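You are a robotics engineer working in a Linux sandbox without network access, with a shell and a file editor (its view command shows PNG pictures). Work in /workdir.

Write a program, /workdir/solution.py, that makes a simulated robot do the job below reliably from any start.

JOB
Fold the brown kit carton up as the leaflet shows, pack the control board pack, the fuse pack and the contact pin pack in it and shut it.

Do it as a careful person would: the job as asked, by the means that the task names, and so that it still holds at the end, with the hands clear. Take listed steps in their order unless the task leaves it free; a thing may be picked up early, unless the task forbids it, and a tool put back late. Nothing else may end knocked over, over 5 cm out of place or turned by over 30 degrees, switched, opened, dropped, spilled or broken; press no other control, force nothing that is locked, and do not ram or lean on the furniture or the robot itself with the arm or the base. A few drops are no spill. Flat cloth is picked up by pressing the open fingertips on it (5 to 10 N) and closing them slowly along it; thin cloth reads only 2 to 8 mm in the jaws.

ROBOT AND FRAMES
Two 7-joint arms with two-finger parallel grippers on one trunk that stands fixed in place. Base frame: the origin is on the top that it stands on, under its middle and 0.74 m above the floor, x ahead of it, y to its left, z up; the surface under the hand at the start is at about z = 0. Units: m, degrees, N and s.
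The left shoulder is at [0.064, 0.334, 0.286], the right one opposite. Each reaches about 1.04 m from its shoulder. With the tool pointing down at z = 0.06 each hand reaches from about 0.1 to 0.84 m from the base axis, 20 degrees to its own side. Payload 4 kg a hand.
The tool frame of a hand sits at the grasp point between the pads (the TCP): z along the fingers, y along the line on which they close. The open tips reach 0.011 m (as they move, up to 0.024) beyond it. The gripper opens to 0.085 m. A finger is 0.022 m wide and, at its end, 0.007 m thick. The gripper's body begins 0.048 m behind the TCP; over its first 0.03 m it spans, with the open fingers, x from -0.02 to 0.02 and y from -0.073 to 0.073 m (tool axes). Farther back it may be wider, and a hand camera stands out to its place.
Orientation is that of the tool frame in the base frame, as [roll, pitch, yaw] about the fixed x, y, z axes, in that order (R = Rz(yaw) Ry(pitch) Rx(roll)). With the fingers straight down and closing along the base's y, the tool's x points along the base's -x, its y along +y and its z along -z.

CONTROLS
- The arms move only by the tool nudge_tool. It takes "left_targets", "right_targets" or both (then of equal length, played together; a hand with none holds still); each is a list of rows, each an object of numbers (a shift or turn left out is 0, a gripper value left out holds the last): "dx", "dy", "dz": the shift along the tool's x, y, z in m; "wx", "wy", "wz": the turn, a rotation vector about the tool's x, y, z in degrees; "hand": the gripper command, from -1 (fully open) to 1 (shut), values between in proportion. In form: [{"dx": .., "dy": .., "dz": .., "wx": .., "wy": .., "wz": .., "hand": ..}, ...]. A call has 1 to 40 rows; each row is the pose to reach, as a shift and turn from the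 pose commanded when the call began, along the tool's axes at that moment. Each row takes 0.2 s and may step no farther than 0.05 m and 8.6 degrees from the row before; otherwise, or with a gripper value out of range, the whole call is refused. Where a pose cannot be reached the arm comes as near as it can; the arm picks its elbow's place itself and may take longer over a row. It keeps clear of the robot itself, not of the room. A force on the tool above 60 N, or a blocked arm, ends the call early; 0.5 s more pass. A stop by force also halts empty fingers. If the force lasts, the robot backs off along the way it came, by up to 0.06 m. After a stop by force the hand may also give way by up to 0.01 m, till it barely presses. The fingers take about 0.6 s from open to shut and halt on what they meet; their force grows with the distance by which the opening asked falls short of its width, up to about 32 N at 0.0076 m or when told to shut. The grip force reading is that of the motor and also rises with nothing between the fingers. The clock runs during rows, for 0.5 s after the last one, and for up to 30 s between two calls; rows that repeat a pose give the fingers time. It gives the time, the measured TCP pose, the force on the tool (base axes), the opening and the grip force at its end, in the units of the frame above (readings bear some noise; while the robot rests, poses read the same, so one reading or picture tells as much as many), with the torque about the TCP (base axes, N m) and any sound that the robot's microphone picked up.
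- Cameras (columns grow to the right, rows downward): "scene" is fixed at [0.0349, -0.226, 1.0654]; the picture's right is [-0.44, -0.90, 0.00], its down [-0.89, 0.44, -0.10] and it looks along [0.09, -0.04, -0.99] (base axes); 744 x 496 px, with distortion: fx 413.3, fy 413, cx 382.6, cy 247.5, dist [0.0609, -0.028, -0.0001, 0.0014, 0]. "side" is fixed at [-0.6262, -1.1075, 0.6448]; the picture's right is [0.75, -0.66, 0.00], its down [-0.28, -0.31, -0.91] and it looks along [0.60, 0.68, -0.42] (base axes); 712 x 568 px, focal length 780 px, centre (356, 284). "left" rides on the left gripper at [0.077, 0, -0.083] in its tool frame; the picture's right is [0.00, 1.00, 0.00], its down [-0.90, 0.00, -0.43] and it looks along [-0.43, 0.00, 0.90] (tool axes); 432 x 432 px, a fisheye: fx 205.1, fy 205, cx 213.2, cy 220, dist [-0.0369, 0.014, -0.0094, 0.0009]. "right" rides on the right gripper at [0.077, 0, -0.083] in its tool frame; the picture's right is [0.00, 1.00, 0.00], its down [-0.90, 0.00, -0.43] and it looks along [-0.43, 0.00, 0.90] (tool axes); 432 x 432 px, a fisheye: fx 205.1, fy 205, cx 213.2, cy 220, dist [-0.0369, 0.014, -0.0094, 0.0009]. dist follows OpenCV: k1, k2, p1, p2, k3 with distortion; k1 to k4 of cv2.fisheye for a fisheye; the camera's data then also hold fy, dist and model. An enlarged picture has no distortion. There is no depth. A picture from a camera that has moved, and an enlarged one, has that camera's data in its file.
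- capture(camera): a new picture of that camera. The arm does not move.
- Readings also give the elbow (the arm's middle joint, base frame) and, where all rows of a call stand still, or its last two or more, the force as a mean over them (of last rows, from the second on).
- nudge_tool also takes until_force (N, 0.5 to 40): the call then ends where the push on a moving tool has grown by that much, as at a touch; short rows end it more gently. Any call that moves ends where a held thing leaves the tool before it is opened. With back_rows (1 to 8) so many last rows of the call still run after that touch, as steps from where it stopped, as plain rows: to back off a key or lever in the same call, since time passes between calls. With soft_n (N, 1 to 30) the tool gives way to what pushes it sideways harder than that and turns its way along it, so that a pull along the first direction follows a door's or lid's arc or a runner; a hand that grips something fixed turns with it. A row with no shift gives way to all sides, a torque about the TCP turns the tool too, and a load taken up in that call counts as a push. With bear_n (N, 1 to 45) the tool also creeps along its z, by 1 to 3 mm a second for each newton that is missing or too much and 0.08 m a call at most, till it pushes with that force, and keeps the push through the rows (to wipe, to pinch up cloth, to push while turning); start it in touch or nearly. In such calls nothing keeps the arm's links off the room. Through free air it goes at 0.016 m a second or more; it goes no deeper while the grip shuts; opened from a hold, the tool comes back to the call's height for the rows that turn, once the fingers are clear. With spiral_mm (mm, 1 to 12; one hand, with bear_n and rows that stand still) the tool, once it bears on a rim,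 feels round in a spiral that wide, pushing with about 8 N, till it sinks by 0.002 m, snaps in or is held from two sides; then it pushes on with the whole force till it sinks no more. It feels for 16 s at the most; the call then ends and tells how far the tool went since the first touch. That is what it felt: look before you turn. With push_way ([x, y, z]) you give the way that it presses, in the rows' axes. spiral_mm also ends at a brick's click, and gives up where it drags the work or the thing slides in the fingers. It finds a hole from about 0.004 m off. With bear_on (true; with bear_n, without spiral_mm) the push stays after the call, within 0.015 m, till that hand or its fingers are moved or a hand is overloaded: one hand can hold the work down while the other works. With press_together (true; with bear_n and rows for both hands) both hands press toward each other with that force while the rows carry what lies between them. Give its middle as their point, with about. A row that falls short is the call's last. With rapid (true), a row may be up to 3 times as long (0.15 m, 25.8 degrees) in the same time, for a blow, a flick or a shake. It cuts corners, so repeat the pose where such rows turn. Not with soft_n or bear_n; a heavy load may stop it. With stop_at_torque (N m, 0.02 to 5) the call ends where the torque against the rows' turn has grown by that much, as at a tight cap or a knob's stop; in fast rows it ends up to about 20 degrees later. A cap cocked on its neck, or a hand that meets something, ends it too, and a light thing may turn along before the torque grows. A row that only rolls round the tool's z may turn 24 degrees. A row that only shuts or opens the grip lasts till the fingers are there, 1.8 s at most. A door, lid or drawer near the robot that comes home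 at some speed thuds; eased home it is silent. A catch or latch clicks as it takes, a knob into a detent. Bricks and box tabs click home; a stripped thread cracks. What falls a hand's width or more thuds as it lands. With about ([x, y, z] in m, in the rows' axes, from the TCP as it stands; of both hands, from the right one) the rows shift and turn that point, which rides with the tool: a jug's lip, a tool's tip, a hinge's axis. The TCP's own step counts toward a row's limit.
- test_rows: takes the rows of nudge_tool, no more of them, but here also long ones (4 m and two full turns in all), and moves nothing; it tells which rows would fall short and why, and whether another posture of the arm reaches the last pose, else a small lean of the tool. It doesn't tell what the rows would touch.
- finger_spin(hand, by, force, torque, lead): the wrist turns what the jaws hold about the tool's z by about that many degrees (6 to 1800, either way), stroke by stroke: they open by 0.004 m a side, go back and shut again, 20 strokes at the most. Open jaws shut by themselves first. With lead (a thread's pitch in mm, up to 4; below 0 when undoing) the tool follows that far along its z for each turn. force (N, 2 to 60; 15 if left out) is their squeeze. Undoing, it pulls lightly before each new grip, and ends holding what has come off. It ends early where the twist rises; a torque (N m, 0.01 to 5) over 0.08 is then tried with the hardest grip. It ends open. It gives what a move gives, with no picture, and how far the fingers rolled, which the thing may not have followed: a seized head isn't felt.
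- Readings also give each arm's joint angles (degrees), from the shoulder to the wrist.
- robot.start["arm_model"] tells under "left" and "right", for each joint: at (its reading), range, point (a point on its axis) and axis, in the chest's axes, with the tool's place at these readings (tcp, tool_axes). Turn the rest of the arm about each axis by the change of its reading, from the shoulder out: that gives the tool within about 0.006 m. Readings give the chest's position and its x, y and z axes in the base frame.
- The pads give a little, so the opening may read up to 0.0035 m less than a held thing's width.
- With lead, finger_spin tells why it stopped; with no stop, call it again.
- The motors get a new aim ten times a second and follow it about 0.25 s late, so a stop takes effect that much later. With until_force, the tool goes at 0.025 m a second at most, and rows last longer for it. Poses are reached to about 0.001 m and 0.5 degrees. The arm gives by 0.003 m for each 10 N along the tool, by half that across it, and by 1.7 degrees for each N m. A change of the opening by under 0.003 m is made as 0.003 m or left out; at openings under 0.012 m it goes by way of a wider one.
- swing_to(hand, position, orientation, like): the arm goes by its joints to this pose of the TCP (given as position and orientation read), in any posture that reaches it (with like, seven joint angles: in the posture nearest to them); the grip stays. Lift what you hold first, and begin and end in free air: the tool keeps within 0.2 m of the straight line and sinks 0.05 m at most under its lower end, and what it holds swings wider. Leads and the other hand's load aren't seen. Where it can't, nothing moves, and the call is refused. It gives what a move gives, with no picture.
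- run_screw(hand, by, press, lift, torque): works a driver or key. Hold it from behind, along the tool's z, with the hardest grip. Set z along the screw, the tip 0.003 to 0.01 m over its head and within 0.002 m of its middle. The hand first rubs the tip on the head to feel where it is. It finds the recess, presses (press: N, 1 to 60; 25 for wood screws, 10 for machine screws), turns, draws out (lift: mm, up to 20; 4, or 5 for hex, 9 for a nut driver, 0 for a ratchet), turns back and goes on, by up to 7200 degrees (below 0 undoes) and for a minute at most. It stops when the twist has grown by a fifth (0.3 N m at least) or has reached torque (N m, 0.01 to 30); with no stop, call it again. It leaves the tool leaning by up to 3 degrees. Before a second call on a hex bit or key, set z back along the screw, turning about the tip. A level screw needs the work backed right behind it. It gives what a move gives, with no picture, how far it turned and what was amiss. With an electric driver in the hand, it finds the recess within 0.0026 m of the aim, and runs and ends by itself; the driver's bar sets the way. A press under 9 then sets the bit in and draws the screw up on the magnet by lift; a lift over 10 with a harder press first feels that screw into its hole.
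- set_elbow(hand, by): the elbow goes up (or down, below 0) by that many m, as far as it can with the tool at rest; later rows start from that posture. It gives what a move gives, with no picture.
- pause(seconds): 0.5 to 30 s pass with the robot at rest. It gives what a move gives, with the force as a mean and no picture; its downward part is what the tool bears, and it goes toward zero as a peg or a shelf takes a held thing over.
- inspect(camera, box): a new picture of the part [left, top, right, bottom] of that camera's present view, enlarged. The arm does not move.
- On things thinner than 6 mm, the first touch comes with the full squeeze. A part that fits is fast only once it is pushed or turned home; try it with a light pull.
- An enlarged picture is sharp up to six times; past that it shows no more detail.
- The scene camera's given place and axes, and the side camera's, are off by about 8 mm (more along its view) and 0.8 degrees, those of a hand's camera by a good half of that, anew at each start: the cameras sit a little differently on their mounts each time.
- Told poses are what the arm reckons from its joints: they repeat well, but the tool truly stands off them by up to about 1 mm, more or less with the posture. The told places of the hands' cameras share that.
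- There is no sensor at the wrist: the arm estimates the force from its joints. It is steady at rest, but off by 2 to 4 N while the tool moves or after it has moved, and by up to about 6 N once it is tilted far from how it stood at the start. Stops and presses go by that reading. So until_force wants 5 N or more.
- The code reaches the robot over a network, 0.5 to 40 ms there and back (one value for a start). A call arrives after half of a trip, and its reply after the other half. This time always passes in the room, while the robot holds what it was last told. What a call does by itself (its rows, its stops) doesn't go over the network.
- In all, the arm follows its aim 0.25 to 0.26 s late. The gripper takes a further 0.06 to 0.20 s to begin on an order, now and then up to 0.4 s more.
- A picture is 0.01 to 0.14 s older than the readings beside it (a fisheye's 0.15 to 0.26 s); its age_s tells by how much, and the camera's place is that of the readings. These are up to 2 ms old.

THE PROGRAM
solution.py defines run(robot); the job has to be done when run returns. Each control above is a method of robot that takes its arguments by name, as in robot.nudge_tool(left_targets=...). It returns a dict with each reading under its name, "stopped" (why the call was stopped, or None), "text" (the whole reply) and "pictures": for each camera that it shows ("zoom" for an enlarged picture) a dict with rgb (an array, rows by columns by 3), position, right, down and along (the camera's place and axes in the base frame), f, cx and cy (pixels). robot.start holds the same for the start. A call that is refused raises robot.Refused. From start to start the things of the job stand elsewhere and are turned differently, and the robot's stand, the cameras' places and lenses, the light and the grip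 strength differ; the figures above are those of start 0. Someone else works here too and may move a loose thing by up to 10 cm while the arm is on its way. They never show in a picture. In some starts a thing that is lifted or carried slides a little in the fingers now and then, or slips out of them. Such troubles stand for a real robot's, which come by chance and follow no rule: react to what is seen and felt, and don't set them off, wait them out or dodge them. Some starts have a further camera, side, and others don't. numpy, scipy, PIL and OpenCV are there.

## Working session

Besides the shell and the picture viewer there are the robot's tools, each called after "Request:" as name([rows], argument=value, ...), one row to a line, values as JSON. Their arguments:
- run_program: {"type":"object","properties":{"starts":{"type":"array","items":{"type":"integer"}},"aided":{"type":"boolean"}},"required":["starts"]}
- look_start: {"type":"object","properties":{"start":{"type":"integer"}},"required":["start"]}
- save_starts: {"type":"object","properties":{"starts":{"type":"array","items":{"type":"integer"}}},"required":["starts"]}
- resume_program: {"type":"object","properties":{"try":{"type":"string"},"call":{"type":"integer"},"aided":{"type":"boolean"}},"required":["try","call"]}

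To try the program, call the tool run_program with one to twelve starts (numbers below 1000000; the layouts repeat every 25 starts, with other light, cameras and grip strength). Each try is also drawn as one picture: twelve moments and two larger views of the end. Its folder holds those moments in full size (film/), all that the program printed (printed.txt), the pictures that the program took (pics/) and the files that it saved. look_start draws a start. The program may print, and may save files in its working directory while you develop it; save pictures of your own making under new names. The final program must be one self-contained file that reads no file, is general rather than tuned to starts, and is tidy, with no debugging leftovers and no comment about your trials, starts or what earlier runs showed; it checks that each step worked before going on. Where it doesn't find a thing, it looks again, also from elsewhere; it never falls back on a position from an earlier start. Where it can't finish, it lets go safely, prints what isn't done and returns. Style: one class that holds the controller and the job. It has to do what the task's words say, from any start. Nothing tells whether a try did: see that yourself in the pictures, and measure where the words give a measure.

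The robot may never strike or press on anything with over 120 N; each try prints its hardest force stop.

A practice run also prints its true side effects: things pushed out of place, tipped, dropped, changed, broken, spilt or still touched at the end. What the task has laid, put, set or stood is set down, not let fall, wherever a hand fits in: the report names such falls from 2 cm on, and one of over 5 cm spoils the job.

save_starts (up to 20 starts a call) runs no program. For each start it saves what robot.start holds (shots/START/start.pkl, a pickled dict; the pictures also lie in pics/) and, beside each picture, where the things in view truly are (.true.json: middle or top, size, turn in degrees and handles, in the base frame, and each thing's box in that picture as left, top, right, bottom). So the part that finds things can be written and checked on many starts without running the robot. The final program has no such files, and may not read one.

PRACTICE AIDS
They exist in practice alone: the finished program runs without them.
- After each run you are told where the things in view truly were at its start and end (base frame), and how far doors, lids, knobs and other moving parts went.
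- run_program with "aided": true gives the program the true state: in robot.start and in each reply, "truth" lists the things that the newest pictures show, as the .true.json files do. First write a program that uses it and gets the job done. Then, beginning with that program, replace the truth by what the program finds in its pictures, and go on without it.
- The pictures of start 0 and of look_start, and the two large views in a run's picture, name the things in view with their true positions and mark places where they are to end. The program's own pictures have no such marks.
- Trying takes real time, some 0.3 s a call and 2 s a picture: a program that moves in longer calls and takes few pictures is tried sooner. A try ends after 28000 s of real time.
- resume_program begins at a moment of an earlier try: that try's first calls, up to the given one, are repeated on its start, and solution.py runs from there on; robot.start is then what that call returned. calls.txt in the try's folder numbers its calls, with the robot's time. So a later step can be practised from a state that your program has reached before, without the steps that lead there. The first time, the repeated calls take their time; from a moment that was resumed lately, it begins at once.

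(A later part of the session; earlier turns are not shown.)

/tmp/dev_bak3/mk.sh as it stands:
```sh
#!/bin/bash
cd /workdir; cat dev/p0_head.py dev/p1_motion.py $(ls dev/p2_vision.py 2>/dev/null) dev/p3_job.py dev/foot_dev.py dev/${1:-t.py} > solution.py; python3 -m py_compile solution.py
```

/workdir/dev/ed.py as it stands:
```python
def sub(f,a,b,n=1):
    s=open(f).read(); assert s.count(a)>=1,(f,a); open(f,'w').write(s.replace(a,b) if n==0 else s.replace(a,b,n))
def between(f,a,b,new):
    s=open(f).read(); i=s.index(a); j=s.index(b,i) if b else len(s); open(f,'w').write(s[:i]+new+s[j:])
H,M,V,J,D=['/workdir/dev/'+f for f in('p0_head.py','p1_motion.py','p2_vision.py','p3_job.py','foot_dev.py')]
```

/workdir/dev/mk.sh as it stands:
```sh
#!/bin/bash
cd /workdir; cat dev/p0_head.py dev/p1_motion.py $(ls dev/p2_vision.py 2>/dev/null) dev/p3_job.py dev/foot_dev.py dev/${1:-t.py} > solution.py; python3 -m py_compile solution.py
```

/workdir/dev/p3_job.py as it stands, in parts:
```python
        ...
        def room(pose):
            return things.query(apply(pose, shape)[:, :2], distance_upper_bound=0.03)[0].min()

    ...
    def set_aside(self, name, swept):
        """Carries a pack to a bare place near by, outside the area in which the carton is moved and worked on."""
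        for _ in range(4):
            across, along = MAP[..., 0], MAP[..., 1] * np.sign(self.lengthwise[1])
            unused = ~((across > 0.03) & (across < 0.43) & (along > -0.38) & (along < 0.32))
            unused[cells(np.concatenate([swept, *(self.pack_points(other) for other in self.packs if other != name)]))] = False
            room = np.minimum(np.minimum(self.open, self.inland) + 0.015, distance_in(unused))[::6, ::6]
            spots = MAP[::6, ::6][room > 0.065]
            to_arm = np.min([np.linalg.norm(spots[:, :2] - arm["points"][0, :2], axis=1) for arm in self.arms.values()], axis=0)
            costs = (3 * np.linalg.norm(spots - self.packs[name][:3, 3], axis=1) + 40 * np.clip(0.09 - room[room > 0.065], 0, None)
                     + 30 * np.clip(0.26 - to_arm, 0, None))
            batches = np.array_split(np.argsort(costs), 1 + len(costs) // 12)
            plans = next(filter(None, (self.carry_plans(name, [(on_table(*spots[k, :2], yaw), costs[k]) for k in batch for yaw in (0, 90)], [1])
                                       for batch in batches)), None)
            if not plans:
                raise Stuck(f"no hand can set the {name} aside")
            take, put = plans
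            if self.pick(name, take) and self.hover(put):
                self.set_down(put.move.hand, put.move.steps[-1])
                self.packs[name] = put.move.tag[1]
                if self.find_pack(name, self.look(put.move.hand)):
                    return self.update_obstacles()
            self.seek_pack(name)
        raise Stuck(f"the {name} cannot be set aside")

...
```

```bash
cd /workdir/dev; python3 - <<'E'
from ed import *
sub(J,'''            costs = (3 * np.linalg.norm(spots - self.packs[name][:3, 3], axis=1) + 40 * np.clip(0.09 - room[room > 0.065], 0, None)
                     + 30 * np.clip(0.26 - to_arm, 0, None))
''','''            costs = (2 * np.linalg.norm(spots - self.packs[name][:3, 3], axis=1) + 40 * np.clip(0.09 - room[room > 0.065], 0, None)
                     + 30 * np.clip(0.26 - to_arm, 0, None) + 20 * np.clip(np.abs(spots[:, 0] - 0.22) - 0.13, 0, None)
                     + 20 * np.clip(0.4 - np.abs(spots[:, 1]), 0, None))
''')
E
./mk.sh; export OMP_NUM_THREADS=1 OPENBLAS_NUM_THREADS=1; (timeout 570 python3 fake.py '[3,17,21]' > /tmp/f1.txt 2>&1 &  timeout 570 python3 fake.py '[16,24,13]' > /tmp/f0.txt 2>&1; wait); cat /tmp/f1.txt /tmp/f0.txt | grep -v packed | cut -c1-200
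```

```text
----- 3
start [0.08 0.16] -11 side 1.0 {'board': [0.25, 0.54], 'fuse': [0.12, 0.58], 'pin': [0.22, -0.21]}
#2 t3 c4 station far side [ 0.24  -0.075] 0 
#15 t21 c5 aside pin [0.23 0.69]
 fs:1.5 ns:3.4 ffe:1.0 fbe:1.0 nfe:1.5 nbe:2.5 i:2.2 f:0.3 r:0.4 f:1.0 nw:1.0 fw:2.5 b:2.2 l:2.8
#238 t407 c27 END
----- 17
start [ 0.06 -0.16] -14 side 1.0 {'board': [0.15, 0.22], 'fuse': [-0.0, 0.25], 'pin': [0.21, -0.36]}
#2 t2 c3 station far side [ 0.24  -0.075] 0 
#13 t19 c3 aside board [ 0.26 -0.51]
#24 t35 c4 aside pin [ 0.14 -0.6 ]
#219 t367 c25 aside fuse [0.26 0.48]
 fs:1.3 ns:3.4 ffe:1.0 fbe:1.0 nfe:1.5 nbe:2.5 i:2.2 f:0.3 r:0.4 f:1.0 nw:1.0 fw:2.5 b:2.2 l:2.8
#263 t445 c27 END
----- 21
start [ 0.14 -0.17] 3 side 1.0 {'board': [0.07, 0.23], 'fuse': [0.29, 0.16], 'pin': [0.21, -0.43]}
#2 t2 c3 station far side [ 0.24  -0.075] 0 
#13 t20 c3 aside board [ 0.26 -0.54]
#25 t40 c4 aside fuse [ 0.17 -0.66]
 fs:1.3 ns:3.4 ffe:1.0 fbe:1.0 nfe:1.5 nbe:2.5 i:2.2 f:0.3 r:0.4 f:1.0 nw:1.0 fw:2.5 b:2.2 l:2.8
#244 t418 c23 END
----- 16
start [ 0.23 -0.3 ] 14 side 1.0 {'board': [0.04, 0.13], 'fuse': [0.17, 0.08], 'pin': [0.1, -0.64]}
#2 t3 c4 station far side [ 0.24  -0.075] 0 
#13 t21 c4 aside board [ 0.29 -0.57]
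#24 t38 c5 aside fuse [ 0.26 -0.72]
 fs:1.3 ns:3.4 ffe:1.0 fbe:1.0 nfe:1.4 nbe:2.5 i:2.2 f:0.3 r:0.4 f:1.0 nw:1.0 fw:2.5 b:2.2 l:2.9
#243 t420 c24 END
----- 24
start [ 0.27 -0.3 ] 0 side 1.0 {'board': [0.16, 0.13], 'fuse': [0.28, 0.15], 'pin': [0.19, -0.57]}
#2 t3 c3 station far side [ 0.24  -0.075] 0 
#13 t20 c4 aside board [ 0.32 -0.63]
#24 t37 c4 aside fuse [ 0.11 -0.66]
 fs:1.3 ns:3.4 ffe:1.0 fbe:1.0 nfe:1.4 nbe:2.5 i:2.2 f:0.3 r:0.4 f:1.0 nw:1.0 fw:2.5 b:2.2 l:2.8
#243 t419 c26 END
----- 13
start [ 0.08 -0.16] -9 side -1.0 {'board': [0.24, -0.56], 'fuse': [0.13, -0.72], 'pin': [0.17, 0.13]}
#2 t3 c2 station far side [0.225 0.075] 0 
#15 t21 c3 aside pin [ 0.35 -0.66]
#152 t263 c22 station far wing [0.24  0.155] 0 
 fs:1.3 ns:3.1 ffe:1.2 fbe:0.6 nfe:1.6 nbe:4.1 i:2.0 f:0.3 r:0.4 f:1.0 nw:1.0 fw:2.8 b:1.8 l:2.5
#247 t415 c27 END
```

Request:
run_program(starts=[3,9,12,13,15,21,24,6], aided=true)

```text
start 3: the program ran to its end; ended at 211 s after 92 calls; force stops 0; side effects: kit is still touched; picture: runs/064_start3/film.png
truly, at the start (base frame, m): brown kit carton middle [0.081, 0.158, 0.002], turned -11.0 degrees; control board pack middle [0.25, 0.544, 0.01], turned 97.0 degrees; brown kit carton inside top [0.082, 0.159, 0.003], turned -11.0 degrees; fuse pack middle [0.115, 0.582, 0.009], turned 85.0 degrees; contact pin pack middle [0.217, -0.206, 0.009], turned 161.0 degrees; brown kit carton right front ear middle [0.175, 0.035, 0.002], turned to -0.0 degrees (shut 90.0, open 0.0); brown kit carton right side middle [0.195, 0.135, 0.002], turned to 0.0 degrees (shut 90.0, open 0.0); brown kit carton right back ear middle [0.214, 0.233, 0.002], turned to 0.0 degrees (shut 90.0, open 0.0); brown kit carton right lid wing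 middle [0.223, 0.333, 0.002], turned to 0.0 degrees (shut 90.0, open 0.0); brown kit carton lid flap middle [0.137, 0.439, 0.002], turned to 0.0 degrees (shut 90.0, open 0.0); brown kit carton front wall middle [0.062, 0.059, 0.002], turned to -0.0 degrees (shut 90.0, open 0.0); brown kit carton wall top middle [0.056, 0.032, 0.002], turned to -0.0 degrees (shut 90.0, open 0.0); brown kit carton inner wall middle [0.051, 0.005, 0.002], turned to 0.0 degrees (shut 90.0, open 0.0); brown kit carton lid middle [0.119, 0.35, 0.002], turned to 0.0 degrees (shut 90.0, open 0.0); brown kit carton back wall middle [0.101, 0.256, 0.002], turned to -0.0 degrees (shut 90.0, open 0.0)
truly, at the end (base frame, m): brown kit carton middle [0.236, -0.073, 0.002], turned -1.0 degrees; control board pack middle [0.25, 0.544, 0.01], turned 97.0 degrees; brown kit carton inside top [0.236, -0.071, 0.003], turned -1.0 degrees; fuse pack middle [0.115, 0.582, 0.009], turned 85.0 degrees; contact pin pack middle [0.231, 0.689, 0.009], turned 0.0 degrees; brown kit carton left side middle [0.12, -0.071, 0.002], turned to 0.4 degrees (shut 90.0, open 0.0); brown kit carton right side middle [0.329, -0.075, 0.026], turned to 87.0 degrees (shut 90.0, open 0.0); brown kit carton left front ear middle [0.118, -0.173, 0.002], turned to 0.0 degrees (shut 90.0, open 0.0); brown kit carton left back ear middle [0.123, 0.03, 0.002], turned to 0.6 degrees (shut 90.0, open 0.0); brown kit carton front wall middle [0.234, -0.174, 0.002], turned to 0.0 degrees (shut 90.0, open 0.0); brown kit carton back wall middle [0.238, 0.028, 0.002], turned to 0.1 degrees (shut 90.0, open 0.0); brown kit carton right front ear middle [0.335, -0.176, 0.025], turned to -17.1 degrees (shut 90.0, open 0.0); brown kit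 carton right back ear middle [0.339, 0.024, 0.025], turned to -17.1 degrees (shut 90.0, open 0.0); brown kit carton wall top middle [0.233, -0.201, 0.002], turned to 0.1 degrees (shut 90.0, open 0.0); brown kit carton inner wall middle [0.233, -0.228, 0.002], turned to 0.0 degrees (shut 90.0, open 0.0); brown kit carton left lid wing middle [0.135, 0.128, 0.002], turned to 0.2 degrees (shut 90.0, open 0.0)
truly, parts that move: brown kit carton right front ear turns from 90 (shut) to 0 (open) degrees: -0 at the start, -38.5 to -0 on the way, -17.1 at the end; brown kit carton right side turns from 90 (shut) to 0 (open) degrees: 0 at the start, 0 to 149.3 on the way, 87 at the end; brown kit carton right back ear turns from 90 (shut) to 0 (open) degrees: 0 at the start, -38.5 to 0.2 on the way, -17.1 at the end; brown kit carton right lid wing turns from 90 (shut) to 0 (open) degrees: 0 at the start, 0 to 0.1 on the way, 0.1 at the end; brown kit carton lid flap turns from 90 (shut) to 0 (open) degrees: 0 at the start, 0 to 0 on the way, 0 at the end; brown kit carton front wall turns from 90 (shut) to 0 (open) degrees: -0 at the start, -0 to -0 on the way, 0 at the end; brown kit carton wall top turns from 90 (shut) to 0 (open) degrees: -0 at the start, -0 to 0.1 on the way, 0.1 at the end; brown kit carton inner wall turns from 90 (shut) to 0 (open) degrees: 0 at the start, 0 to 0 on the way, 0 at the end

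start 9: the program ran to its end; ended at 173 s after 80 calls; force stops 0; side effects: kit is still touched; picture: runs/064_start9/film.png
truly, at the start (base frame, m): brown kit carton middle [0.247, -0.14, 0.002], turned 1.0 degrees; control board pack middle [0.272, 0.276, 0.01], turned 76.0 degrees; brown kit carton inside top [0.247, -0.138, 0.003], turned 1.0 degrees; fuse pack middle [0.078, 0.138, 0.009], turned -92.0 degrees; contact pin pack middle [0.254, -0.38, 0.009], turned -10.0 degrees; brown kit carton right front ear middle [0.365, -0.24, 0.002], turned to -0.0 degrees (shut 90.0, open 0.0); brown kit carton inner wall middle [0.251, -0.295, 0.002], turned to 0.0 degrees (shut 90.0, open 0.0); brown kit carton wall top middle [0.25, -0.268, 0.002], turned to -0.0 degrees (shut 90.0, open 0.0); brown kit carton front wall middle [0.25, -0.241, 0.002], turned to -0.0 degrees (shut 90.0, open 0.0); brown kit carton right back ear middle [0.36, -0.037, 0.002], turned to 0.0 degrees (shut 90.0, open 0.0); brown kit carton right lid wing middle [0.348, 0.062, 0.002], turned to 0.0 degrees (shut 90.0, open 0.0); brown kit carton right side middle [0.363, -0.137, 0.002], turned to 0.0 degrees (shut 90.0, open 0.0); brown kit carton left front ear middle [0.134, -0.245, 0.002], turned to -0.0 degrees (shut 90.0, open 0.0); brown kit carton lid middle [0.242, 0.056, 0.002], turned to 0.0 degrees (shut 90.0, open 0.0)
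truly, at the end (base frame, m): brown kit carton middle [0.246, -0.141, 0.002], turned 2.0 degrees; control board pack middle [0.272, 0.276, 0.01], turned 76.0 degrees; brown kit carton inside top [0.246, -0.139, 0.003], turned 2.0 degrees; fuse pack middle [0.321, 0.418, 0.009], turned -90.0 degrees; contact pin pack middle [0.291, -0.481, 0.009], turned 0.0 degrees; brown kit carton left side middle [0.131, -0.145, 0.002], turned to 0.1 degrees (shut 90.0, open 0.0); brown kit carton right side middle [0.338, -0.138, 0.026], turned to 88.8 degrees (shut 90.0, open 0.0); brown kit carton left back ear middle [0.128, -0.045, 0.002], turned to 0.1 degrees (shut 90.0, open 0.0); brown kit carton left front ear middle [0.134, -0.247, 0.002], turned to 0.0 degrees (shut 90.0, open 0.0); brown kit carton front wall middle [0.25, -0.242, 0.002], turned to 0.0 degrees (shut 90.0, open 0.0); brown kit carton back wall middle [0.243, -0.04, 0.002], turned to 0.1 degrees (shut 90.0, open 0.0); brown kit carton right back ear middle [0.346, -0.04, 0.025], turned to -25.1 degrees (shut 90.0, open 0.0); brown kit carton right front ear middle [0.354, -0.237, 0.025], turned to -25.1 degrees (shut 90.0, open 0.0); brown kit carton wall top middle [0.251, -0.269, 0.002], turned to -0.0 degrees (shut 90.0, open 0.0); brown kit carton inner wall middle [0.251, -0.296, 0.002], turned to -0.0 degrees (shut 90.0, open 0.0); brown kit carton left lid wing middle [0.135, 0.055, 0.002], turned to 0.0 degrees (shut 90.0, open 0.0)
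truly, parts that move: brown kit carton right front ear turns from 90 (shut) to 0 (open) degrees: -0 at the start, -52 to -0 on the way, -25.1 at the end; brown kit carton inner wall turns from 90 (shut) to 0 (open) degrees: 0 at the start, 0 to 0 on the way, -0 at the end; brown kit carton wall top turns from 90 (shut) to 0 (open) degrees: -0 at the start, -0 to -0 on the way, -0 at the end; brown kit carton front wall turns from 90 (shut) to 0 (open) degrees: -0 at the start, -0 to -0 on the way, 0 at the end; brown kit carton right back ear turns from 90 (shut) to 0 (open) degrees: 0 at the start, -52 to 0 on the way, -25.1 at the end; brown kit carton right lid wing turns from 90 (shut) to 0 (open) degrees: 0 at the start, 0 to 0 on the way, -0 at the end; brown kit carton right side turns from 90 (shut) to 0 (open) degrees: 0 at the start, 0 to 152.8 on the way, 88.8 at the end; brown kit carton left front ear turns from 90 (shut) to 0 (open) degrees: -0 at the start, -0 to -0 on the way, 0 at the end

start 12: the program ran to its end; ended at 228 s after 106 calls; force stops 0; side effects: kit is still touched; picture: runs/064_start12/film.png
truly, at the start (base frame, m): brown kit carton middle [0.135, 0.155, 0.002], turned 9.0 degrees; control board pack middle [-0.009, 0.59, 0.01], turned -82.0 degrees; brown kit carton inside top [0.134, 0.157, 0.003], turned 9.0 degrees; fuse pack middle [0.202, 0.519, 0.009], turned -4.0 degrees; contact pin pack middle [0.232, -0.235, 0.009], turned -180.0 degrees; brown kit carton right front ear middle [0.265, 0.073, 0.002], turned to -0.0 degrees (shut 90.0, open 0.0); brown kit carton right side middle [0.249, 0.174, 0.002], turned to 0.0 degrees (shut 90.0, open 0.0); brown kit carton wall top middle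 [0.156, 0.028, 0.002], turned to -0.0 degrees (shut 90.0, open 0.0); brown kit carton front wall middle [0.151, 0.055, 0.002], turned to -0.0 degrees (shut 90.0, open 0.0); brown kit carton inner wall middle [0.16, 0.002, 0.002], turned to 0.0 degrees (shut 90.0, open 0.0); brown kit carton right back ear middle [0.232, 0.273, 0.002], turned to 0.0 degrees (shut 90.0, open 0.0)
truly, at the end (base frame, m): brown kit carton middle [0.238, -0.074, 0.002], turned 0.0 degrees; control board pack middle [-0.009, 0.59, 0.01], turned -82.0 degrees; brown kit carton inside top [0.238, -0.072, 0.003], turned 0.0 degrees; fuse pack middle [0.231, 0.54, 0.009], turned 0.0 degrees; contact pin pack middle [0.141, 0.63, 0.009], turned 1.0 degrees; brown kit carton left side middle [0.123, -0.074, 0.002], turned to 0.4 degrees (shut 90.0, open 0.0); brown kit carton right side middle [0.33, -0.073, 0.026], turned to 89.4 degrees (shut 90.0, open 0.0); brown kit carton left back ear middle [0.122, 0.026, 0.002], turned to 0.4 degrees (shut 90.0, open 0.0); brown kit carton left front ear middle [0.123, -0.177, 0.002], turned to 0.0 degrees (shut 90.0, open 0.0); brown kit carton back wall middle [0.238, 0.027, 0.002], turned to 0.1 degrees (shut 90.0, open 0.0); brown kit carton front wall middle [0.239, -0.174, 0.002], turned to 0.0 degrees (shut 90.0, open 0.0); brown kit carton right back ear middle [0.342, 0.024, 0.025], turned to -27.3 degrees (shut 90.0, open 0.0); brown kit carton right front ear middle [0.344, -0.172, 0.025], turned to -27.2 degrees (shut 90.0, open 0.0); brown kit carton wall top middle [0.239, -0.202, 0.002], turned to 0.1 degrees (shut 90.0, open 0.0); brown kit carton inner wall middle [0.239, -0.229, 0.002], turned to 0.0 degrees (shut 90.0, open 0.0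); brown kit carton left lid wing middle [0.132, 0.125, 0.002], turned to 0.2 degrees (shut 90.0, open 0.0)
truly, parts that move: brown kit carton right front ear turns from 90 (shut) to 0 (open) degrees: -0 at the start, -56 to -0 on the way, -27.2 at the end; brown kit carton right side turns from 90 (shut) to 0 (open) degrees: 0 at the start, 0 to 154 on the way, 89.4 at the end; brown kit carton wall top turns from 90 (shut) to 0 (open) degrees: -0 at the start, -0 to 0.1 on the way, 0.1 at the end; brown kit carton front wall turns from 90 (shut) to 0 (open) degrees: -0 at the start, -0 to -0 on the way, 0 at the end; brown kit carton inner wall turns from 90 (shut) to 0 (open) degrees: 0 at the start, 0 to 0 on the way, 0 at the end; brown kit carton right back ear turns from 90 (shut) to 0 (open) degrees: 0 at the start, -55.9 to 0.3 on the way, -27.3 at the end; brown kit carton right lid wing turns from 90 (shut) to 0 (open) degrees: 0 at the start, 0 to 0.1 on the way, 0.1 at the end; brown kit carton back wall turns from 90 (shut) to 0 (open) degrees: -0 at the start, -0 to 0.1 on the way, 0.1 at the end

start 13: the program ran to its end; ended at 205 s after 99 calls; force stops 0; side effects: kit is still touched; picture: runs/064_start13/film.png
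truly, at the start (base frame, m): brown kit carton middle [0.077, -0.156, 0.002], turned 171.0 degrees; control board pack middle [0.238, -0.563, 0.01], turned -147.0 degrees; brown kit carton inside top [0.077, -0.158, 0.003], turned 171.0 degrees; fuse pack middle [0.132, -0.721, 0.009], turned -96.0 degrees; contact pin pack middle [0.173, 0.132, 0.009], turned 113.0 degrees; leaflet middle [0.48, -0.316, 0.133], turned -87.0 degrees; tape dispenser middle [0.53, -0.73, 0.036], turned -80.0 degrees; brown kit carton left front ear middle [0.208, -0.074, 0.002], turned to -0.0 degrees (shut 90.0, open 0.0); brown kit carton left side middle [0.191, -0.175, 0.002], turned to 0.0 degrees (shut 90.0, open 0.0); brown kit carton left lid wing middle [0.148, -0.37, 0.002], turned to 0.0 degrees (shut 90.0, open 0.0); brown kit carton wall top middle [0.098, -0.03, 0.002], turned to -0.0 degrees (shut 90.0, open 0.0); brown kit carton inner wall middle [0.103, -0.003, 0.002], turned to 0.0 degrees (shut 90.0, open 0.0); brown kit carton front wall middle [0.094, -0.057, 0.002], turned to -0.0 degrees (shut 90.0, open 0.0); brown kit carton left back ear middle [0.174, -0.274, 0.002], turned to 0.0 degrees (shut 90.0, open 0.0)
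truly, at the end (base frame, m): brown kit carton middle [0.211, -0.048, 0.002], turned 178.0 degrees; control board pack middle [0.238, -0.563, 0.01], turned -147.0 degrees; brown kit carton inside top [0.211, -0.05, 0.003], turned 178.0 degrees; fuse pack middle [0.132, -0.721, 0.009], turned -96.0 degrees; contact pin pack middle [0.349, -0.631, 0.009], turned 0.0 degrees; brown kit carton right side middle [0.095, -0.044, 0.002], turned to 0.3 degrees (shut 90.0, open 0.0); brown kit carton left side middle [0.302, -0.051, 0.026], turned to 89.7 degrees (shut 90.0, open 0.0); brown kit carton right front ear middle [0.098, 0.058, 0.002], turned to 0.0 degrees (shut 90.0, open 0.0); brown kit carton right back ear middle [0.092, -0.144, 0.002], turned to 0.1 degrees (shut 90.0, open 0.0); brown kit carton front wall middle [0.214, 0.053, 0.002], turned to 0.0 degrees (shut 90.0, open 0.0); brown kit carton back wall middle [0.207, -0.149, 0.002], turned to 0.1 degrees (shut 90.0, open 0.0); brown kit carton left back ear middle [0.312, -0.148, 0.025], turned to -28.2 degrees (shut 90.0, open 0.0); brown kit carton left front ear middle [0.319, 0.048, 0.025], turned to -28.2 degrees (shut 90.0, open 0.0); brown kit carton wall top middle [0.215, 0.08, 0.002], turned to -0.0 degrees (shut 90.0, open 0.0); brown kit carton inner wall middle [0.215, 0.107, 0.002], turned to -0.0 degrees (shut 90.0, open 0.0); brown kit carton right lid wing middle [0.099, -0.244, 0.002], turned to 0.2 degrees (shut 90.0, open 0.0)
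truly, parts that move: brown kit carton left front ear turns from 90 (shut) to 0 (open) degrees: -0 at the start, -57.2 to -0 on the way, -28.2 at the end; brown kit carton left side turns from 90 (shut) to 0 (open) degrees: 0 at the start, 0 to 154.3 on the way, 89.7 at the end; brown kit carton left lid wing turns from 90 (shut) to 0 (open) degrees: 0 at the start, 0 to 0.1 on the way, 0.1 at the end; brown kit carton wall top turns from 90 (shut) to 0 (open) degrees: -0 at the start, -0 to -0 on the way, -0 at the end; brown kit carton inner wall turns from 90 (shut) to 0 (open) degrees: 0 at the start, 0 to 0 on the way, -0 at the end; brown kit carton front wall turns from 90 (shut) to 0 (open) degrees: -0 at the start, -0 to -0 on the way, 0 at the end; brown kit carton left back ear turns from 90 (shut) to 0 (open) degrees: 0 at the start, -57.2 to 0.2 on the way, -28.2 at the end; brown kit carton back wall turns from 90 (shut) to 0 (open) degrees: -0 at the start, -0 to 0.1 on the way, 0.1 at the end

start 15: the program ran to its end; ended at 226 s after 114 calls; force stops 0; side effects: kit is still touched; picture: runs/064_start15/film.png
truly, at the start (base frame, m): brown kit carton middle [0.126, 0.147, 0.002], turned -4.0 degrees; control board pack middle [-0.014, 0.607, 0.01], turned -58.0 degrees; brown kit carton inside top [0.127, 0.148, 0.003], turned -4.0 degrees; fuse pack middle [0.195, 0.646, 0.009], turned 156.0 degrees; contact pin pack middle [0.024, -0.116, 0.009], turned -30.0 degrees; brown kit carton right front ear middle [0.234, 0.036, 0.002], turned to -0.0 degrees (shut 90.0, open 0.0); brown kit carton right side middle [0.242, 0.138, 0.002], turned to 0.0 degrees (shut 90.0, open 0.0); brown kit carton right back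 ear middle [0.249, 0.238, 0.002], turned to 0.0 degrees (shut 90.0, open 0.0); brown kit carton front wall middle [0.119, 0.046, 0.002], turned to -0.0 degrees (shut 90.0, open 0.0); brown kit carton wall top middle [0.117, 0.019, 0.002], turned to -0.0 degrees (shut 90.0, open 0.0); brown kit carton inner wall middle [0.115, -0.008, 0.002], turned to 0.0 degrees (shut 90.0, open 0.0); brown kit carton right lid wing middle [0.246, 0.338, 0.002], turned to 0.0 degrees (shut 90.0, open 0.0); brown kit carton back wall middle [0.134, 0.247, 0.002], turned to -0.0 degrees (shut 90.0, open 0.0)
truly, at the end (base frame, m): brown kit carton middle [0.134, -0.07, 0.002], turned -1.0 degrees; control board pack middle [-0.014, 0.607, 0.01], turned -58.0 degrees; brown kit carton inside top [0.134, -0.068, 0.003], turned -1.0 degrees; fuse pack middle [0.195, 0.646, 0.009], turned 156.0 degrees; contact pin pack middle [0.11, 0.75, 0.009], turned 180.0 degrees; brown kit carton left side middle [0.018, -0.069, 0.002], turned to 0.2 degrees (shut 90.0, open 0.0); brown kit carton left front ear middle [0.017, -0.171, 0.002], turned to 0.0 degrees (shut 90.0, open 0.0); brown kit carton front wall middle [0.133, -0.171, 0.002], turned to 0.1 degrees (shut 90.0, open 0.0); brown kit carton wall top middle [0.132, -0.198, 0.002], turned to 0.1 degrees (shut 90.0, open 0.0); brown kit carton right side middle [0.226, -0.071, 0.026], turned to 89.0 degrees (shut 90.0, open 0.0); brown kit carton right front ear middle [0.237, -0.171, 0.025], turned to -25.4 degrees (shut 90.0, open 0.0); brown kit carton inner wall middle [0.132, -0.225, 0.002], turned to 0.1 degrees (shut 90.0, open 0.0); brown kit carton left back ear middle [0.02, 0.031, 0.002], turned to 0.2 degrees (shut 90.0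, open 0.0); brown kit carton back wall middle [0.135, 0.031, 0.002], turned to 0.1 degrees (shut 90.0, open 0.0); brown kit carton right back ear middle [0.238, 0.026, 0.025], turned to -25.4 degrees (shut 90.0, open 0.0); brown kit carton left lid wing middle [0.031, 0.13, 0.002], turned to 0.2 degrees (shut 90.0, open 0.0)
truly, parts that move: brown kit carton right front ear turns from 90 (shut) to 0 (open) degrees: -0 at the start, -53.3 to -0 on the way, -25.4 at the end; brown kit carton right side turns from 90 (shut) to 0 (open) degrees: 0 at the start, 0 to 153.2 on the way, 89 at the end; brown kit carton right back ear turns from 90 (shut) to 0 (open) degrees: 0 at the start, -53.3 to 0.2 on the way, -25.4 at the end; brown kit carton front wall turns from 90 (shut) to 0 (open) degrees: -0 at the start, -0 to 0.1 on the way, 0.1 at the end; brown kit carton wall top turns from 90 (shut) to 0 (open) degrees: -0 at the start, -0 to 0.1 on the way, 0.1 at the end; brown kit carton inner wall turns from 90 (shut) to 0 (open) degrees: 0 at the start, 0 to 0.1 on the way, 0.1 at the end; brown kit carton right lid wing turns from 90 (shut) to 0 (open) degrees: 0 at the start, 0 to 0.2 on the way, 0.2 at the end; brown kit carton back wall turns from 90 (shut) to 0 (open) degrees: -0 at the start, -0 to 0.1 on the way, 0.1 at the end

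start 21: the program ran to its end; ended at 220 s after 100 calls; force stops 0; side effects: kit is still touched; picture: runs/064_start21/film.png
truly, at the start (base frame, m): brown kit carton middle [0.143, -0.172, 0.002], turned 3.0 degrees; control board pack middle [0.07, 0.226, 0.01], turned -89.0 degrees; brown kit carton inside top [0.143, -0.17, 0.003], turned 3.0 degrees; fuse pack middle [0.29, 0.155, 0.009], turned 168.0 degrees; contact pin pack middle [0.209, -0.434, 0.009], turned 177.0 degrees; brown kit carton right back ear middle [0.253, -0.066, 0.002], turned to 0.0 degrees (shut 90.0, open 0.0); brown kit carton right side middle [0.259, -0.166, 0.002], turned to 0.0 degrees (shut 90.0, open 0.0); brown kit carton right lid wing middle [0.238, 0.033, 0.002], turned to 0.0 degrees (shut 90.0, open 0.0); brown kit carton right front ear middle [0.264, -0.268, 0.002], turned to -0.0 degrees (shut 90.0, open 0.0); brown kit carton back wall middle [0.138, -0.071, 0.002], turned to -0.0 degrees (shut 90.0, open 0.0); brown kit carton lid middle [0.133, 0.024, 0.002], turned to 0.0 degrees (shut 90.0, open 0.0)
truly, at the end (base frame, m): brown kit carton middle [0.234, -0.078, 0.002], turned -1.0 degrees; control board pack middle [0.11, -0.6, 0.01], turned -90.0 degrees; brown kit carton inside top [0.234, -0.076, 0.003], turned -1.0 degrees; fuse pack middle [0.11, -0.751, 0.009], turned 90.0 degrees; contact pin pack middle [0.209, -0.434, 0.009], turned 177.0 degrees; brown kit carton left side middle [0.118, -0.076, 0.002], turned to 0.3 degrees (shut 90.0, open 0.0); brown kit carton right side middle [0.325, -0.08, 0.026], turned to 89.4 degrees (shut 90.0, open 0.0); brown kit carton left back ear middle [0.12, 0.024, 0.002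], turned to 0.3 degrees (shut 90.0, open 0.0); brown kit carton left front ear middle [0.116, -0.178, 0.002], turned to -0.0 degrees (shut 90.0, open 0.0); brown kit carton front wall middle [0.232, -0.179, 0.002], turned to 0.0 degrees (shut 90.0, open 0.0); brown kit carton back wall middle [0.235, 0.023, 0.002], turned to 0.1 degrees (shut 90.0, open 0.0); brown kit carton right back ear middle [0.34, 0.017, 0.025], turned to -27.3 degrees (shut 90.0, open 0.0); brown kit carton right front ear middle [0.337, -0.179, 0.025], turned to -27.3 degrees (shut 90.0, open 0.0); brown kit carton wall top middle [0.231, -0.206, 0.002], turned to -0.0 degrees (shut 90.0, open 0.0); brown kit carton inner wall middle [0.23, -0.233, 0.002], turned to -0.0 degrees (shut 90.0, open 0.0); brown kit carton left lid wing middle [0.132, 0.123, 0.002], turned to 0.8 degrees (shut 90.0, open 0.0)
truly, parts that move: brown kit carton right back ear turns from 90 (shut) to 0 (open) degrees: 0 at the start, -55.8 to 0.2 on the way, -27.3 at the end; brown kit carton right side turns from 90 (shut) to 0 (open) degrees: 0 at the start, 0 to 153.9 on the way, 89.4 at the end; brown kit carton right lid wing turns from 90 (shut) to 0 (open) degrees: 0 at the start, 0 to 0.5 on the way, 0.5 at the end; brown kit carton right front ear turns from 90 (shut) to 0 (open) degrees: -0 at the start, -55.9 to -0 on the way, -27.3 at the end; brown kit carton back wall turns from 90 (shut) to 0 (open) degrees: -0 at the start, -0 to 0.1 on the way, 0.1 at the end; brown kit carton lid turns from 90 (shut) to 0 (open) degrees: 0 at the start, 0 to 0 on the way, 0 at the end; brown kit carton front wall turns from 90 (shut) to 0 (open) degrees: -0 at the start, -0 to -0 on the way, 0 at the end; brown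 kit carton wall top turns from 90 (shut) to 0 (open) degrees: -0 at the start, -0 to -0 on the way, -0 at the end

start 24: the program ran to its end; ended at 206 s after 98 calls; force stops 0; side effects: kit is still touched; picture: runs/064_start24/film.png
truly, at the start (base frame, m): brown kit carton middle [0.267, -0.297, 0.002], turned 0.0 degrees; control board pack middle [0.16, 0.127, 0.01], turned -17.0 degrees; brown kit carton inside top [0.267, -0.295, 0.003], turned 0.0 degrees; fuse pack middle [0.277, 0.152, 0.009], turned -33.0 degrees; contact pin pack middle [0.186, -0.57, 0.009], turned 107.0 degrees; brown kit carton right lid wing middle [0.372, -0.097, 0.002], turned to 0.0 degrees (shut 90.0, open 0.0); brown kit carton right front ear middle [0.383, -0.399, 0.002], turned to -0.0 degrees (shut 90.0, open 0.0); brown kit carton right back ear middle [0.382, -0.196, 0.002], turned to 0.0 degrees (shut 90.0, open 0.0); brown kit carton inner wall middle [0.268, -0.452, 0.002], turned to 0.0 degrees (shut 90.0, open 0.0); brown kit carton wall top middle [0.268, -0.425, 0.002], turned to -0.0 degrees (shut 90.0, open 0.0); brown kit carton front wall middle [0.268, -0.398, 0.002], turned to -0.0 degrees (shut 90.0, open 0.0); brown kit carton lid flap middle [0.266, -0.01, 0.002], turned to 0.0 degrees (shut 90.0, open 0.0); brown kit carton lid middle [0.266, -0.101, 0.002], turned to 0.0 degrees (shut 90.0, open 0.0); brown kit carton right side middle [0.383, -0.296, 0.002], turned to 0.0 degrees (shut 90.0, open 0.0)
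truly, at the end (base frame, m): brown kit carton middle [0.244, -0.081, 0.002], turned 0.0 degrees; control board pack middle [0.108, -0.66, 0.01], turned -180.0 degrees; brown kit carton inside top [0.244, -0.08, 0.003], turned 0.0 degrees; fuse pack middle [0.289, -0.66, 0.009], turned 180.0 degrees; contact pin pack middle [0.186, -0.57, 0.009], turned 107.0 degrees; brown kit carton left side middle [0.128, -0.082, 0.002], turned to 0.3 degrees (shut 90.0, open 0.0); brown kit carton right side middle [0.336, -0.081, 0.026], turned to 87.7 degrees (shut 90.0, open 0.0); brown kit carton left back ear middle [0.128, 0.018, 0.002], turned to 0.2 degrees (shut 90.0, open 0.0); brown kit carton left front ear middle [0.128, -0.184, 0.002], turned to 0.1 degrees (shut 90.0, open 0.0); brown kit carton back wall middle [0.243, 0.019, 0.002], turned to 0.1 degrees (shut 90.0, open 0.0); brown kit carton front wall middle [0.244, -0.182, 0.002], turned to 0.0 degrees (shut 90.0, open 0.0); brown kit carton right back ear middle [0.345, 0.018, 0.025], turned to -19.7 degrees (shut 90.0, open 0.0); brown kit carton right front ear middle [0.346, -0.182, 0.025], turned to -19.7 degrees (shut 90.0, open 0.0); brown kit carton wall top middle [0.244, -0.21, 0.002], turned to 0.0 degrees (shut 90.0, open 0.0); brown kit carton inner wall middle [0.244, -0.237, 0.002], turned to -0.0 degrees (shut 90.0, open 0.0); brown kit carton left lid wing middle [0.137, 0.117, 0.002], turned to 0.8 degrees (shut 90.0, open 0.0)
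truly, parts that move: brown kit carton right lid wing turns from 90 (shut) to 0 (open) degrees: 0 at the start, 0 to 0.7 on the way, 0.7 at the end; brown kit carton right front ear turns from 90 (shut) to 0 (open) degrees: -0 at the start, -44.2 to -0 on the way, -19.7 at the end; brown kit carton right back ear turns from 90 (shut) to 0 (open) degrees: 0 at the start, -44.2 to 0.2 on the way, -19.7 at the end; brown kit carton inner wall turns from 90 (shut) to 0 (open) degrees: 0 at the start, 0 to 0 on the way, -0 at the end; brown kit carton wall top turns from 90 (shut) to 0 (open) degrees: -0 at the start, -0 to -0 on the way, 0 at the end; brown kit carton front wall turns from 90 (shut) to 0 (open) degrees: -0 at the start, -0 to -0 on the way, 0 at the end; brown kit carton lid flap turns from 90 (shut) to 0 (open) degrees: 0 at the start, 0 to 0.2 on the way, 0.2 at the end; brown kit carton lid turns from 90 (shut) to 0 (open) degrees: 0 at the start, 0 to 0.1 on the way, 0 at the end

start 6: the program ran to its end; ended at 184 s after 98 calls; force stops 0; side effects: kit is still touched; picture: runs/064_start6/film.png
truly, at the start (base frame, m): brown kit carton middle [0.15, -0.149, 0.002], turned 171.0 degrees; control board pack middle [0.15, -0.666, 0.01], turned -56.0 degrees; brown kit carton inside top [0.15, -0.151, 0.003], turned 171.0 degrees; fuse pack middle [0.079, -0.548, 0.009], turned -89.0 degrees; contact pin pack middle [0.102, 0.176, 0.009], turned -7.0 degrees; brown kit carton left front ear middle [0.281, -0.067, 0.002], turned to -0.0 degrees (shut 90.0, open 0.0); leaflet middle [0.465, -0.23, 0.133], turned -90.0 degrees; brown kit carton left side middle [0.264, -0.168, 0.002], turned to 0.0 degrees (shut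 90.0, open 0.0); brown kit carton inner wall middle [0.176, 0.004, 0.002], turned to 0.0 degrees (shut 90.0, open 0.0); brown kit carton wall top middle [0.171, -0.023, 0.002], turned to -0.0 degrees (shut 90.0, open 0.0); brown kit carton front wall middle [0.167, -0.05, 0.002], turned to -0.0 degrees (shut 90.0, open 0.0); clipboard middle [0.46, 0.23, 0.009], turned -87.0 degrees; brown kit carton left back ear middle [0.248, -0.267, 0.002], turned to 0.0 degrees (shut 90.0, open 0.0); brown kit carton right front ear middle [0.053, -0.029, 0.002], turned to -0.0 degrees (shut 90.0, open 0.0); brown kit carton back wall middle [0.134, -0.249, 0.002], turned to -0.0 degrees (shut 90.0, open 0.0); brown kit carton right side middle [0.036, -0.13, 0.002], turned to 0.0 degrees (shut 90.0, open 0.0)
truly, at the end (base frame, m): brown kit carton middle [0.18, -0.047, 0.002], turned 178.0 degrees; control board pack middle [0.15, -0.666, 0.01], turned -56.0 degrees; brown kit carton inside top [0.179, -0.049, 0.003], turned 178.0 degrees; fuse pack middle [0.079, -0.548, 0.009], turned -89.0 degrees; contact pin pack middle [0.32, -0.509, 0.009], turned -91.0 degrees; brown kit carton right side middle [0.064, -0.044, 0.002], turned to 0.3 degrees (shut 90.0, open 0.0); brown kit carton right back ear middle [0.061, -0.144, 0.002], turned to 0.2 degrees (shut 90.0, open 0.0); brown kit carton back wall middle [0.177, -0.148, 0.002], turned to 0.2 degrees (shut 90.0, open 0.0); brown kit carton left side middle [0.271, -0.05, 0.026], turned to 90.5 degrees (shut 90.0, open 0.0); brown kit carton left back ear middle [0.282, -0.146, 0.026], turned to -31.5 degrees (shut 90.0, open 0.0); brown kit carton right front ear middle [0.067, 0.059, 0.002], turned to -0.0 degrees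 (shut 90.0, open 0.0); brown kit carton front wall middle [0.183, 0.054, 0.002], turned to 0.0 degrees (shut 90.0, open 0.0); brown kit carton right lid wing middle [0.068, -0.243, 0.002], turned to 0.0 degrees (shut 90.0, open 0.0); brown kit carton lid middle [0.174, -0.243, 0.002], turned to -0.1 degrees (shut 90.0, open 0.0); brown kit carton left front ear middle [0.289, 0.048, 0.026], turned to -31.5 degrees (shut 90.0, open 0.0); brown kit carton wall top middle [0.183, 0.081, 0.002], turned to 0.0 degrees (shut 90.0, open 0.0)
truly, parts that move: brown kit carton left front ear turns from 90 (shut) to 0 (open) degrees: -0 at the start, -61.4 to -0 on the way, -31.5 at the end; brown kit carton left side turns from 90 (shut) to 0 (open) degrees: 0 at the start, 0 to 155.6 on the way, 90.5 at the end; brown kit carton inner wall turns from 90 (shut) to 0 (open) degrees: 0 at the start, 0 to 0 on the way, 0 at the end; brown kit carton wall top turns from 90 (shut) to 0 (open) degrees: -0 at the start, -0 to -0 on the way, 0 at the end; brown kit carton front wall turns from 90 (shut) to 0 (open) degrees: -0 at the start, -0 to -0 on the way, 0 at the end; brown kit carton left back ear turns from 90 (shut) to 0 (open) degrees: 0 at the start, -61.4 to 0.2 on the way, -31.5 at the end; brown kit carton right front ear turns from 90 (shut) to 0 (open) degrees: -0 at the start, -0 to -0 on the way, -0 at the end; brown kit carton back wall turns from 90 (shut) to 0 (open) degrees: -0 at the start, -0 to 0.2 on the way, 0.2 at the end
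```

```bash
cd /workdir; cat > dev/logs.sh <<'E'
#!/bin/bash
# logs.sh RUN [grep-v pattern]
cd /workdir; for D in runs/$1*; do echo "--- $D"; cat $D/log.txt | grep -v -E "${2:-^$}" | uniq | sed "s/'//g; s/front ear/fe/g; s/back ear/be/g; s/far /f/g; s/near /n/g; s/: / /g; s/  */ /g" | cut -c1-${W:-220}; done
E
chmod +x dev/logs.sh; dev/logs.sh 064_start3; dev/logs.sh 064_start15; dev/logs.sh 064_start6
```

```text
--- runs/064_start3
#28 t82 c16 survey [0.081 0.158] -11 err [ 0.1 -0.1] -0.1 shots11
 cams {scene [-0.8, 12.7, 3.0, -0.1, 0.1, 0.2], left [-3.0, 0.7, 7.7, 0.1, 0.2, -0.3], right [3.3, -1.9, -2.7, 0.0, 0.1, 0.1]} packs [control board pack, fuse pack, contact pin pack]
#28 t82 c19 station fside [ 0.24 -0.075] 0 
#43 t126 c20 aside pin [0.23 0.69]
#46 t131 c20 track [0.081 0.158] -11 err [1.3 1. ] -0.0 
#53 t143 c24 moved90 [0.207 0.008] -7 err [-1. 1.1] 0.2 shots3
#62 t160 c25 moved19 [ 0.229 -0.06 ] -3 err [-0.2 0.8] -0.3 
#72 t168 c28 == fside l 0.1 -0.0 v c0.4 pin -0.06,0.00 0.4 -0.4 u c0.7
#78 t181 c28 track [ 0.236 -0.073] -1 err [ 1. -1.7] -0.3 
#82 t184 c28 track [ 0.236 -0.073] -1 err [ 1.5 -1.6] -0.2 
#92 t210 c28 track [ 0.236 -0.073] -1 err [ 0.8 -1.2] -0.0 {fside (106, 87), ffe (-23, -17), fbe (-21, -17)} 
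Traceback (most recent call last):
 File "solution.py", line 1817, in run
 try trial(d)
 ~~~~~^^^
 File "solution.py", line 1823, in trial
 d.run()
 ~~~~~^^
 File "solution.py", line 1695, in run
 steps[0][1]()
 ~~~~~~~~~~~^^
 File "solution.py", line 1798, in make
 s.now=fold.name; super().make(fold); s.save()
 ~~~~~~^^
 File "solution.py", line 1799, in save
 def save(s) _p.dump({k:getattr(s,k) for k in STATE},open(state%d.pkl%s.robot.n,wb))
 ~~~~~~~^^^^^^^^^^^^^^^^^^^^^^^^^^^^^^^^^^^^^^^^^^^^^^^^^^^^^^^^^^^^^^^^^^^^
_pickle.PicklingError Cant pickle <class <run_path>.Step> import of module <run_path> failed
#92 t210 c28 END
--- runs/064_start15
#30 t82 c18 survey [0.126 0.147] -4 err [-0.8 0. ] -0.2 shots11
 cams {scene [3.3, 0.4, 9.4, 0.1, -0.2, -0.1], left [-4.1, -5.6, 7.1, 0.3, 0.1, 0.3], right [2.3, -3.8, 6.9, -0.1, 0.1, -0.1]} packs [control board pack, fuse pack, contact pin pack]
#30 t82 c19 station fside [ 0.135 -0.075] 0 
 pack err pin left [-1.9 0.6] 0.0
#45 t128 c20 aside pin [0.11 0.75]
#54 t143 c21 moved76 [0.133 0.003] -6 err [-0.6 -1.9] 0.1 
#64 t154 c22 moved37 [ 0.131 -0.038] -3 err [-1.1 -0.2] 0.1 
#67 t156 c23 track [ 0.131 -0.038] -3 err [-1.5 -0.6] 0.1 
#73 t162 c23 moved15 [ 0.132 -0.06 ] -2 err [-0.9 -0.9] 0.1 
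#82 t169 c24 moved8 [ 0.133 -0.067] -1 err [-0.5 -0.7] 0.0 
#91 t176 c26 == fside l 0.1 0.0 v c0.7 pin -0.06,-0.04 0.5 -0.0 v c2.3
#114 t226 c27 track [ 0.134 -0.07 ] -1 err [1.1 1.2] -0.1 {fside (93, 89), ffe (-29, -25), fbe (-26, -25)} 
Traceback (most recent call last):
 File "solution.py", line 1817, in run
 try trial(d)
 ~~~~~^^^
 File "solution.py", line 1823, in trial
 d.run()
 ~~~~~^^
 File "solution.py", line 1695, in run
 steps[0][1]()
 ~~~~~~~~~~~^^
 File "solution.py", line 1798, in make
 s.now=fold.name; super().make(fold); s.save()
 ~~~~~~^^
 File "solution.py", line 1799, in save
 def save(s) _p.dump({k:getattr(s,k) for k in STATE},open(state%d.pkl%s.robot.n,wb))
 ~~~~~~~^^^^^^^^^^^^^^^^^^^^^^^^^^^^^^^^^^^^^^^^^^^^^^^^^^^^^^^^^^^^^^^^^^^^
_pickle.PicklingError Cant pickle <class <run_path>.Step> import of module <run_path> failed
#114 t226 c27 END
--- runs/064_start6
#25 t60 c16 survey [ 0.15 -0.149] -9 err [-0.7 -0.7] -0.0 shots11
 cams {scene [7.8, 13.0, -19.8, 0.0, 0.0, -0.3], left [-2.1, 6.4, -3.2, 0.1, -0.0, -0.2], right [-3.4, 2.7, 2.0, 0.1, 0.1, 0.6]} packs [control board pack, fuse pack, contact pin pack]
#25 t60 c22 station fside [ 0.18 -0.045] 0 
 pack err pin right [ 0.5 -2.2] -0.5
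 #36 nudge_tool ["stopped in row 13 (right hand) the force on the tool changed by as much as was asked; the commanded pose now lies on the rows line, as falong as the tool got"]
 #36 t101 c23 r tip [227.2 327.6 4.3] lag [0. 0. 0.] F [-2. -0. 2.] w 0.0359 SHORT
 pack err pin right [-0.6 -2.2] 0.4
#39 t104 c23 aside pin [ 0.32 -0.51]
#42 t108 c23 track [ 0.15 -0.149] -9 err [-1.5 -0.8] 0.0 
#48 t115 c23 moved20 [ 0.176 -0.065] -7 err [0. 0.8] -0.0 
#58 t124 c24 moved11 [ 0.182 -0.051] -4 err [-0.4 -0.4] 0.1 
#61 t125 c25 track [ 0.182 -0.051] -4 err [-0.4 -1.6] 0.2 
#68 t131 c25 moved7 [ 0.183 -0.047] -3 err [ 0.3 -1.3] 0.1 
#71 t132 c25 track [ 0.183 -0.047] -3 err [ 0.7 -1.6] 0.1 
#77 t138 c26 moved5 [ 0.182 -0.046] -2 err [-0.9 -0.7] 0.2 
#77 t138 c28 == fside r 0.1 -0.0 v c1.7 pin -0.06,0.04 0.4 -0.4 u c0.7
#98 t184 c29 track [ 0.18 -0.047] -2 err [ 0.5 -0.7] 0.1 {fside (88, 90), ffe (-30, -32), fbe (-31, -32)} 
Traceback (most recent call last):
 File "solution.py", line 1817, in run
 try trial(d)
 ~~~~~^^^
 File "solution.py", line 1823, in trial
 d.run()
 ~~~~~^^
 File "solution.py", line 1695, in run
 steps[0][1]()
 ~~~~~~~~~~~^^
 File "solution.py", line 1798, in make
 s.now=fold.name; super().make(fold); s.save()
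 ~~~~~~^^
 File "solution.py", line 1799, in save
 def save(s) _p.dump({k:getattr(s,k) for k in STATE},open(state%d.pkl%s.robot.n,wb))
 ~~~~~~~^^^^^^^^^^^^^^^^^^^^^^^^^^^^^^^^^^^^^^^^^^^^^^^^^^^^^^^^^^^^^^^^^^^^
_pickle.PicklingError Cant pickle <class <run_path>.Step> import of module <run_path> failed
#98 t184 c29 END
```

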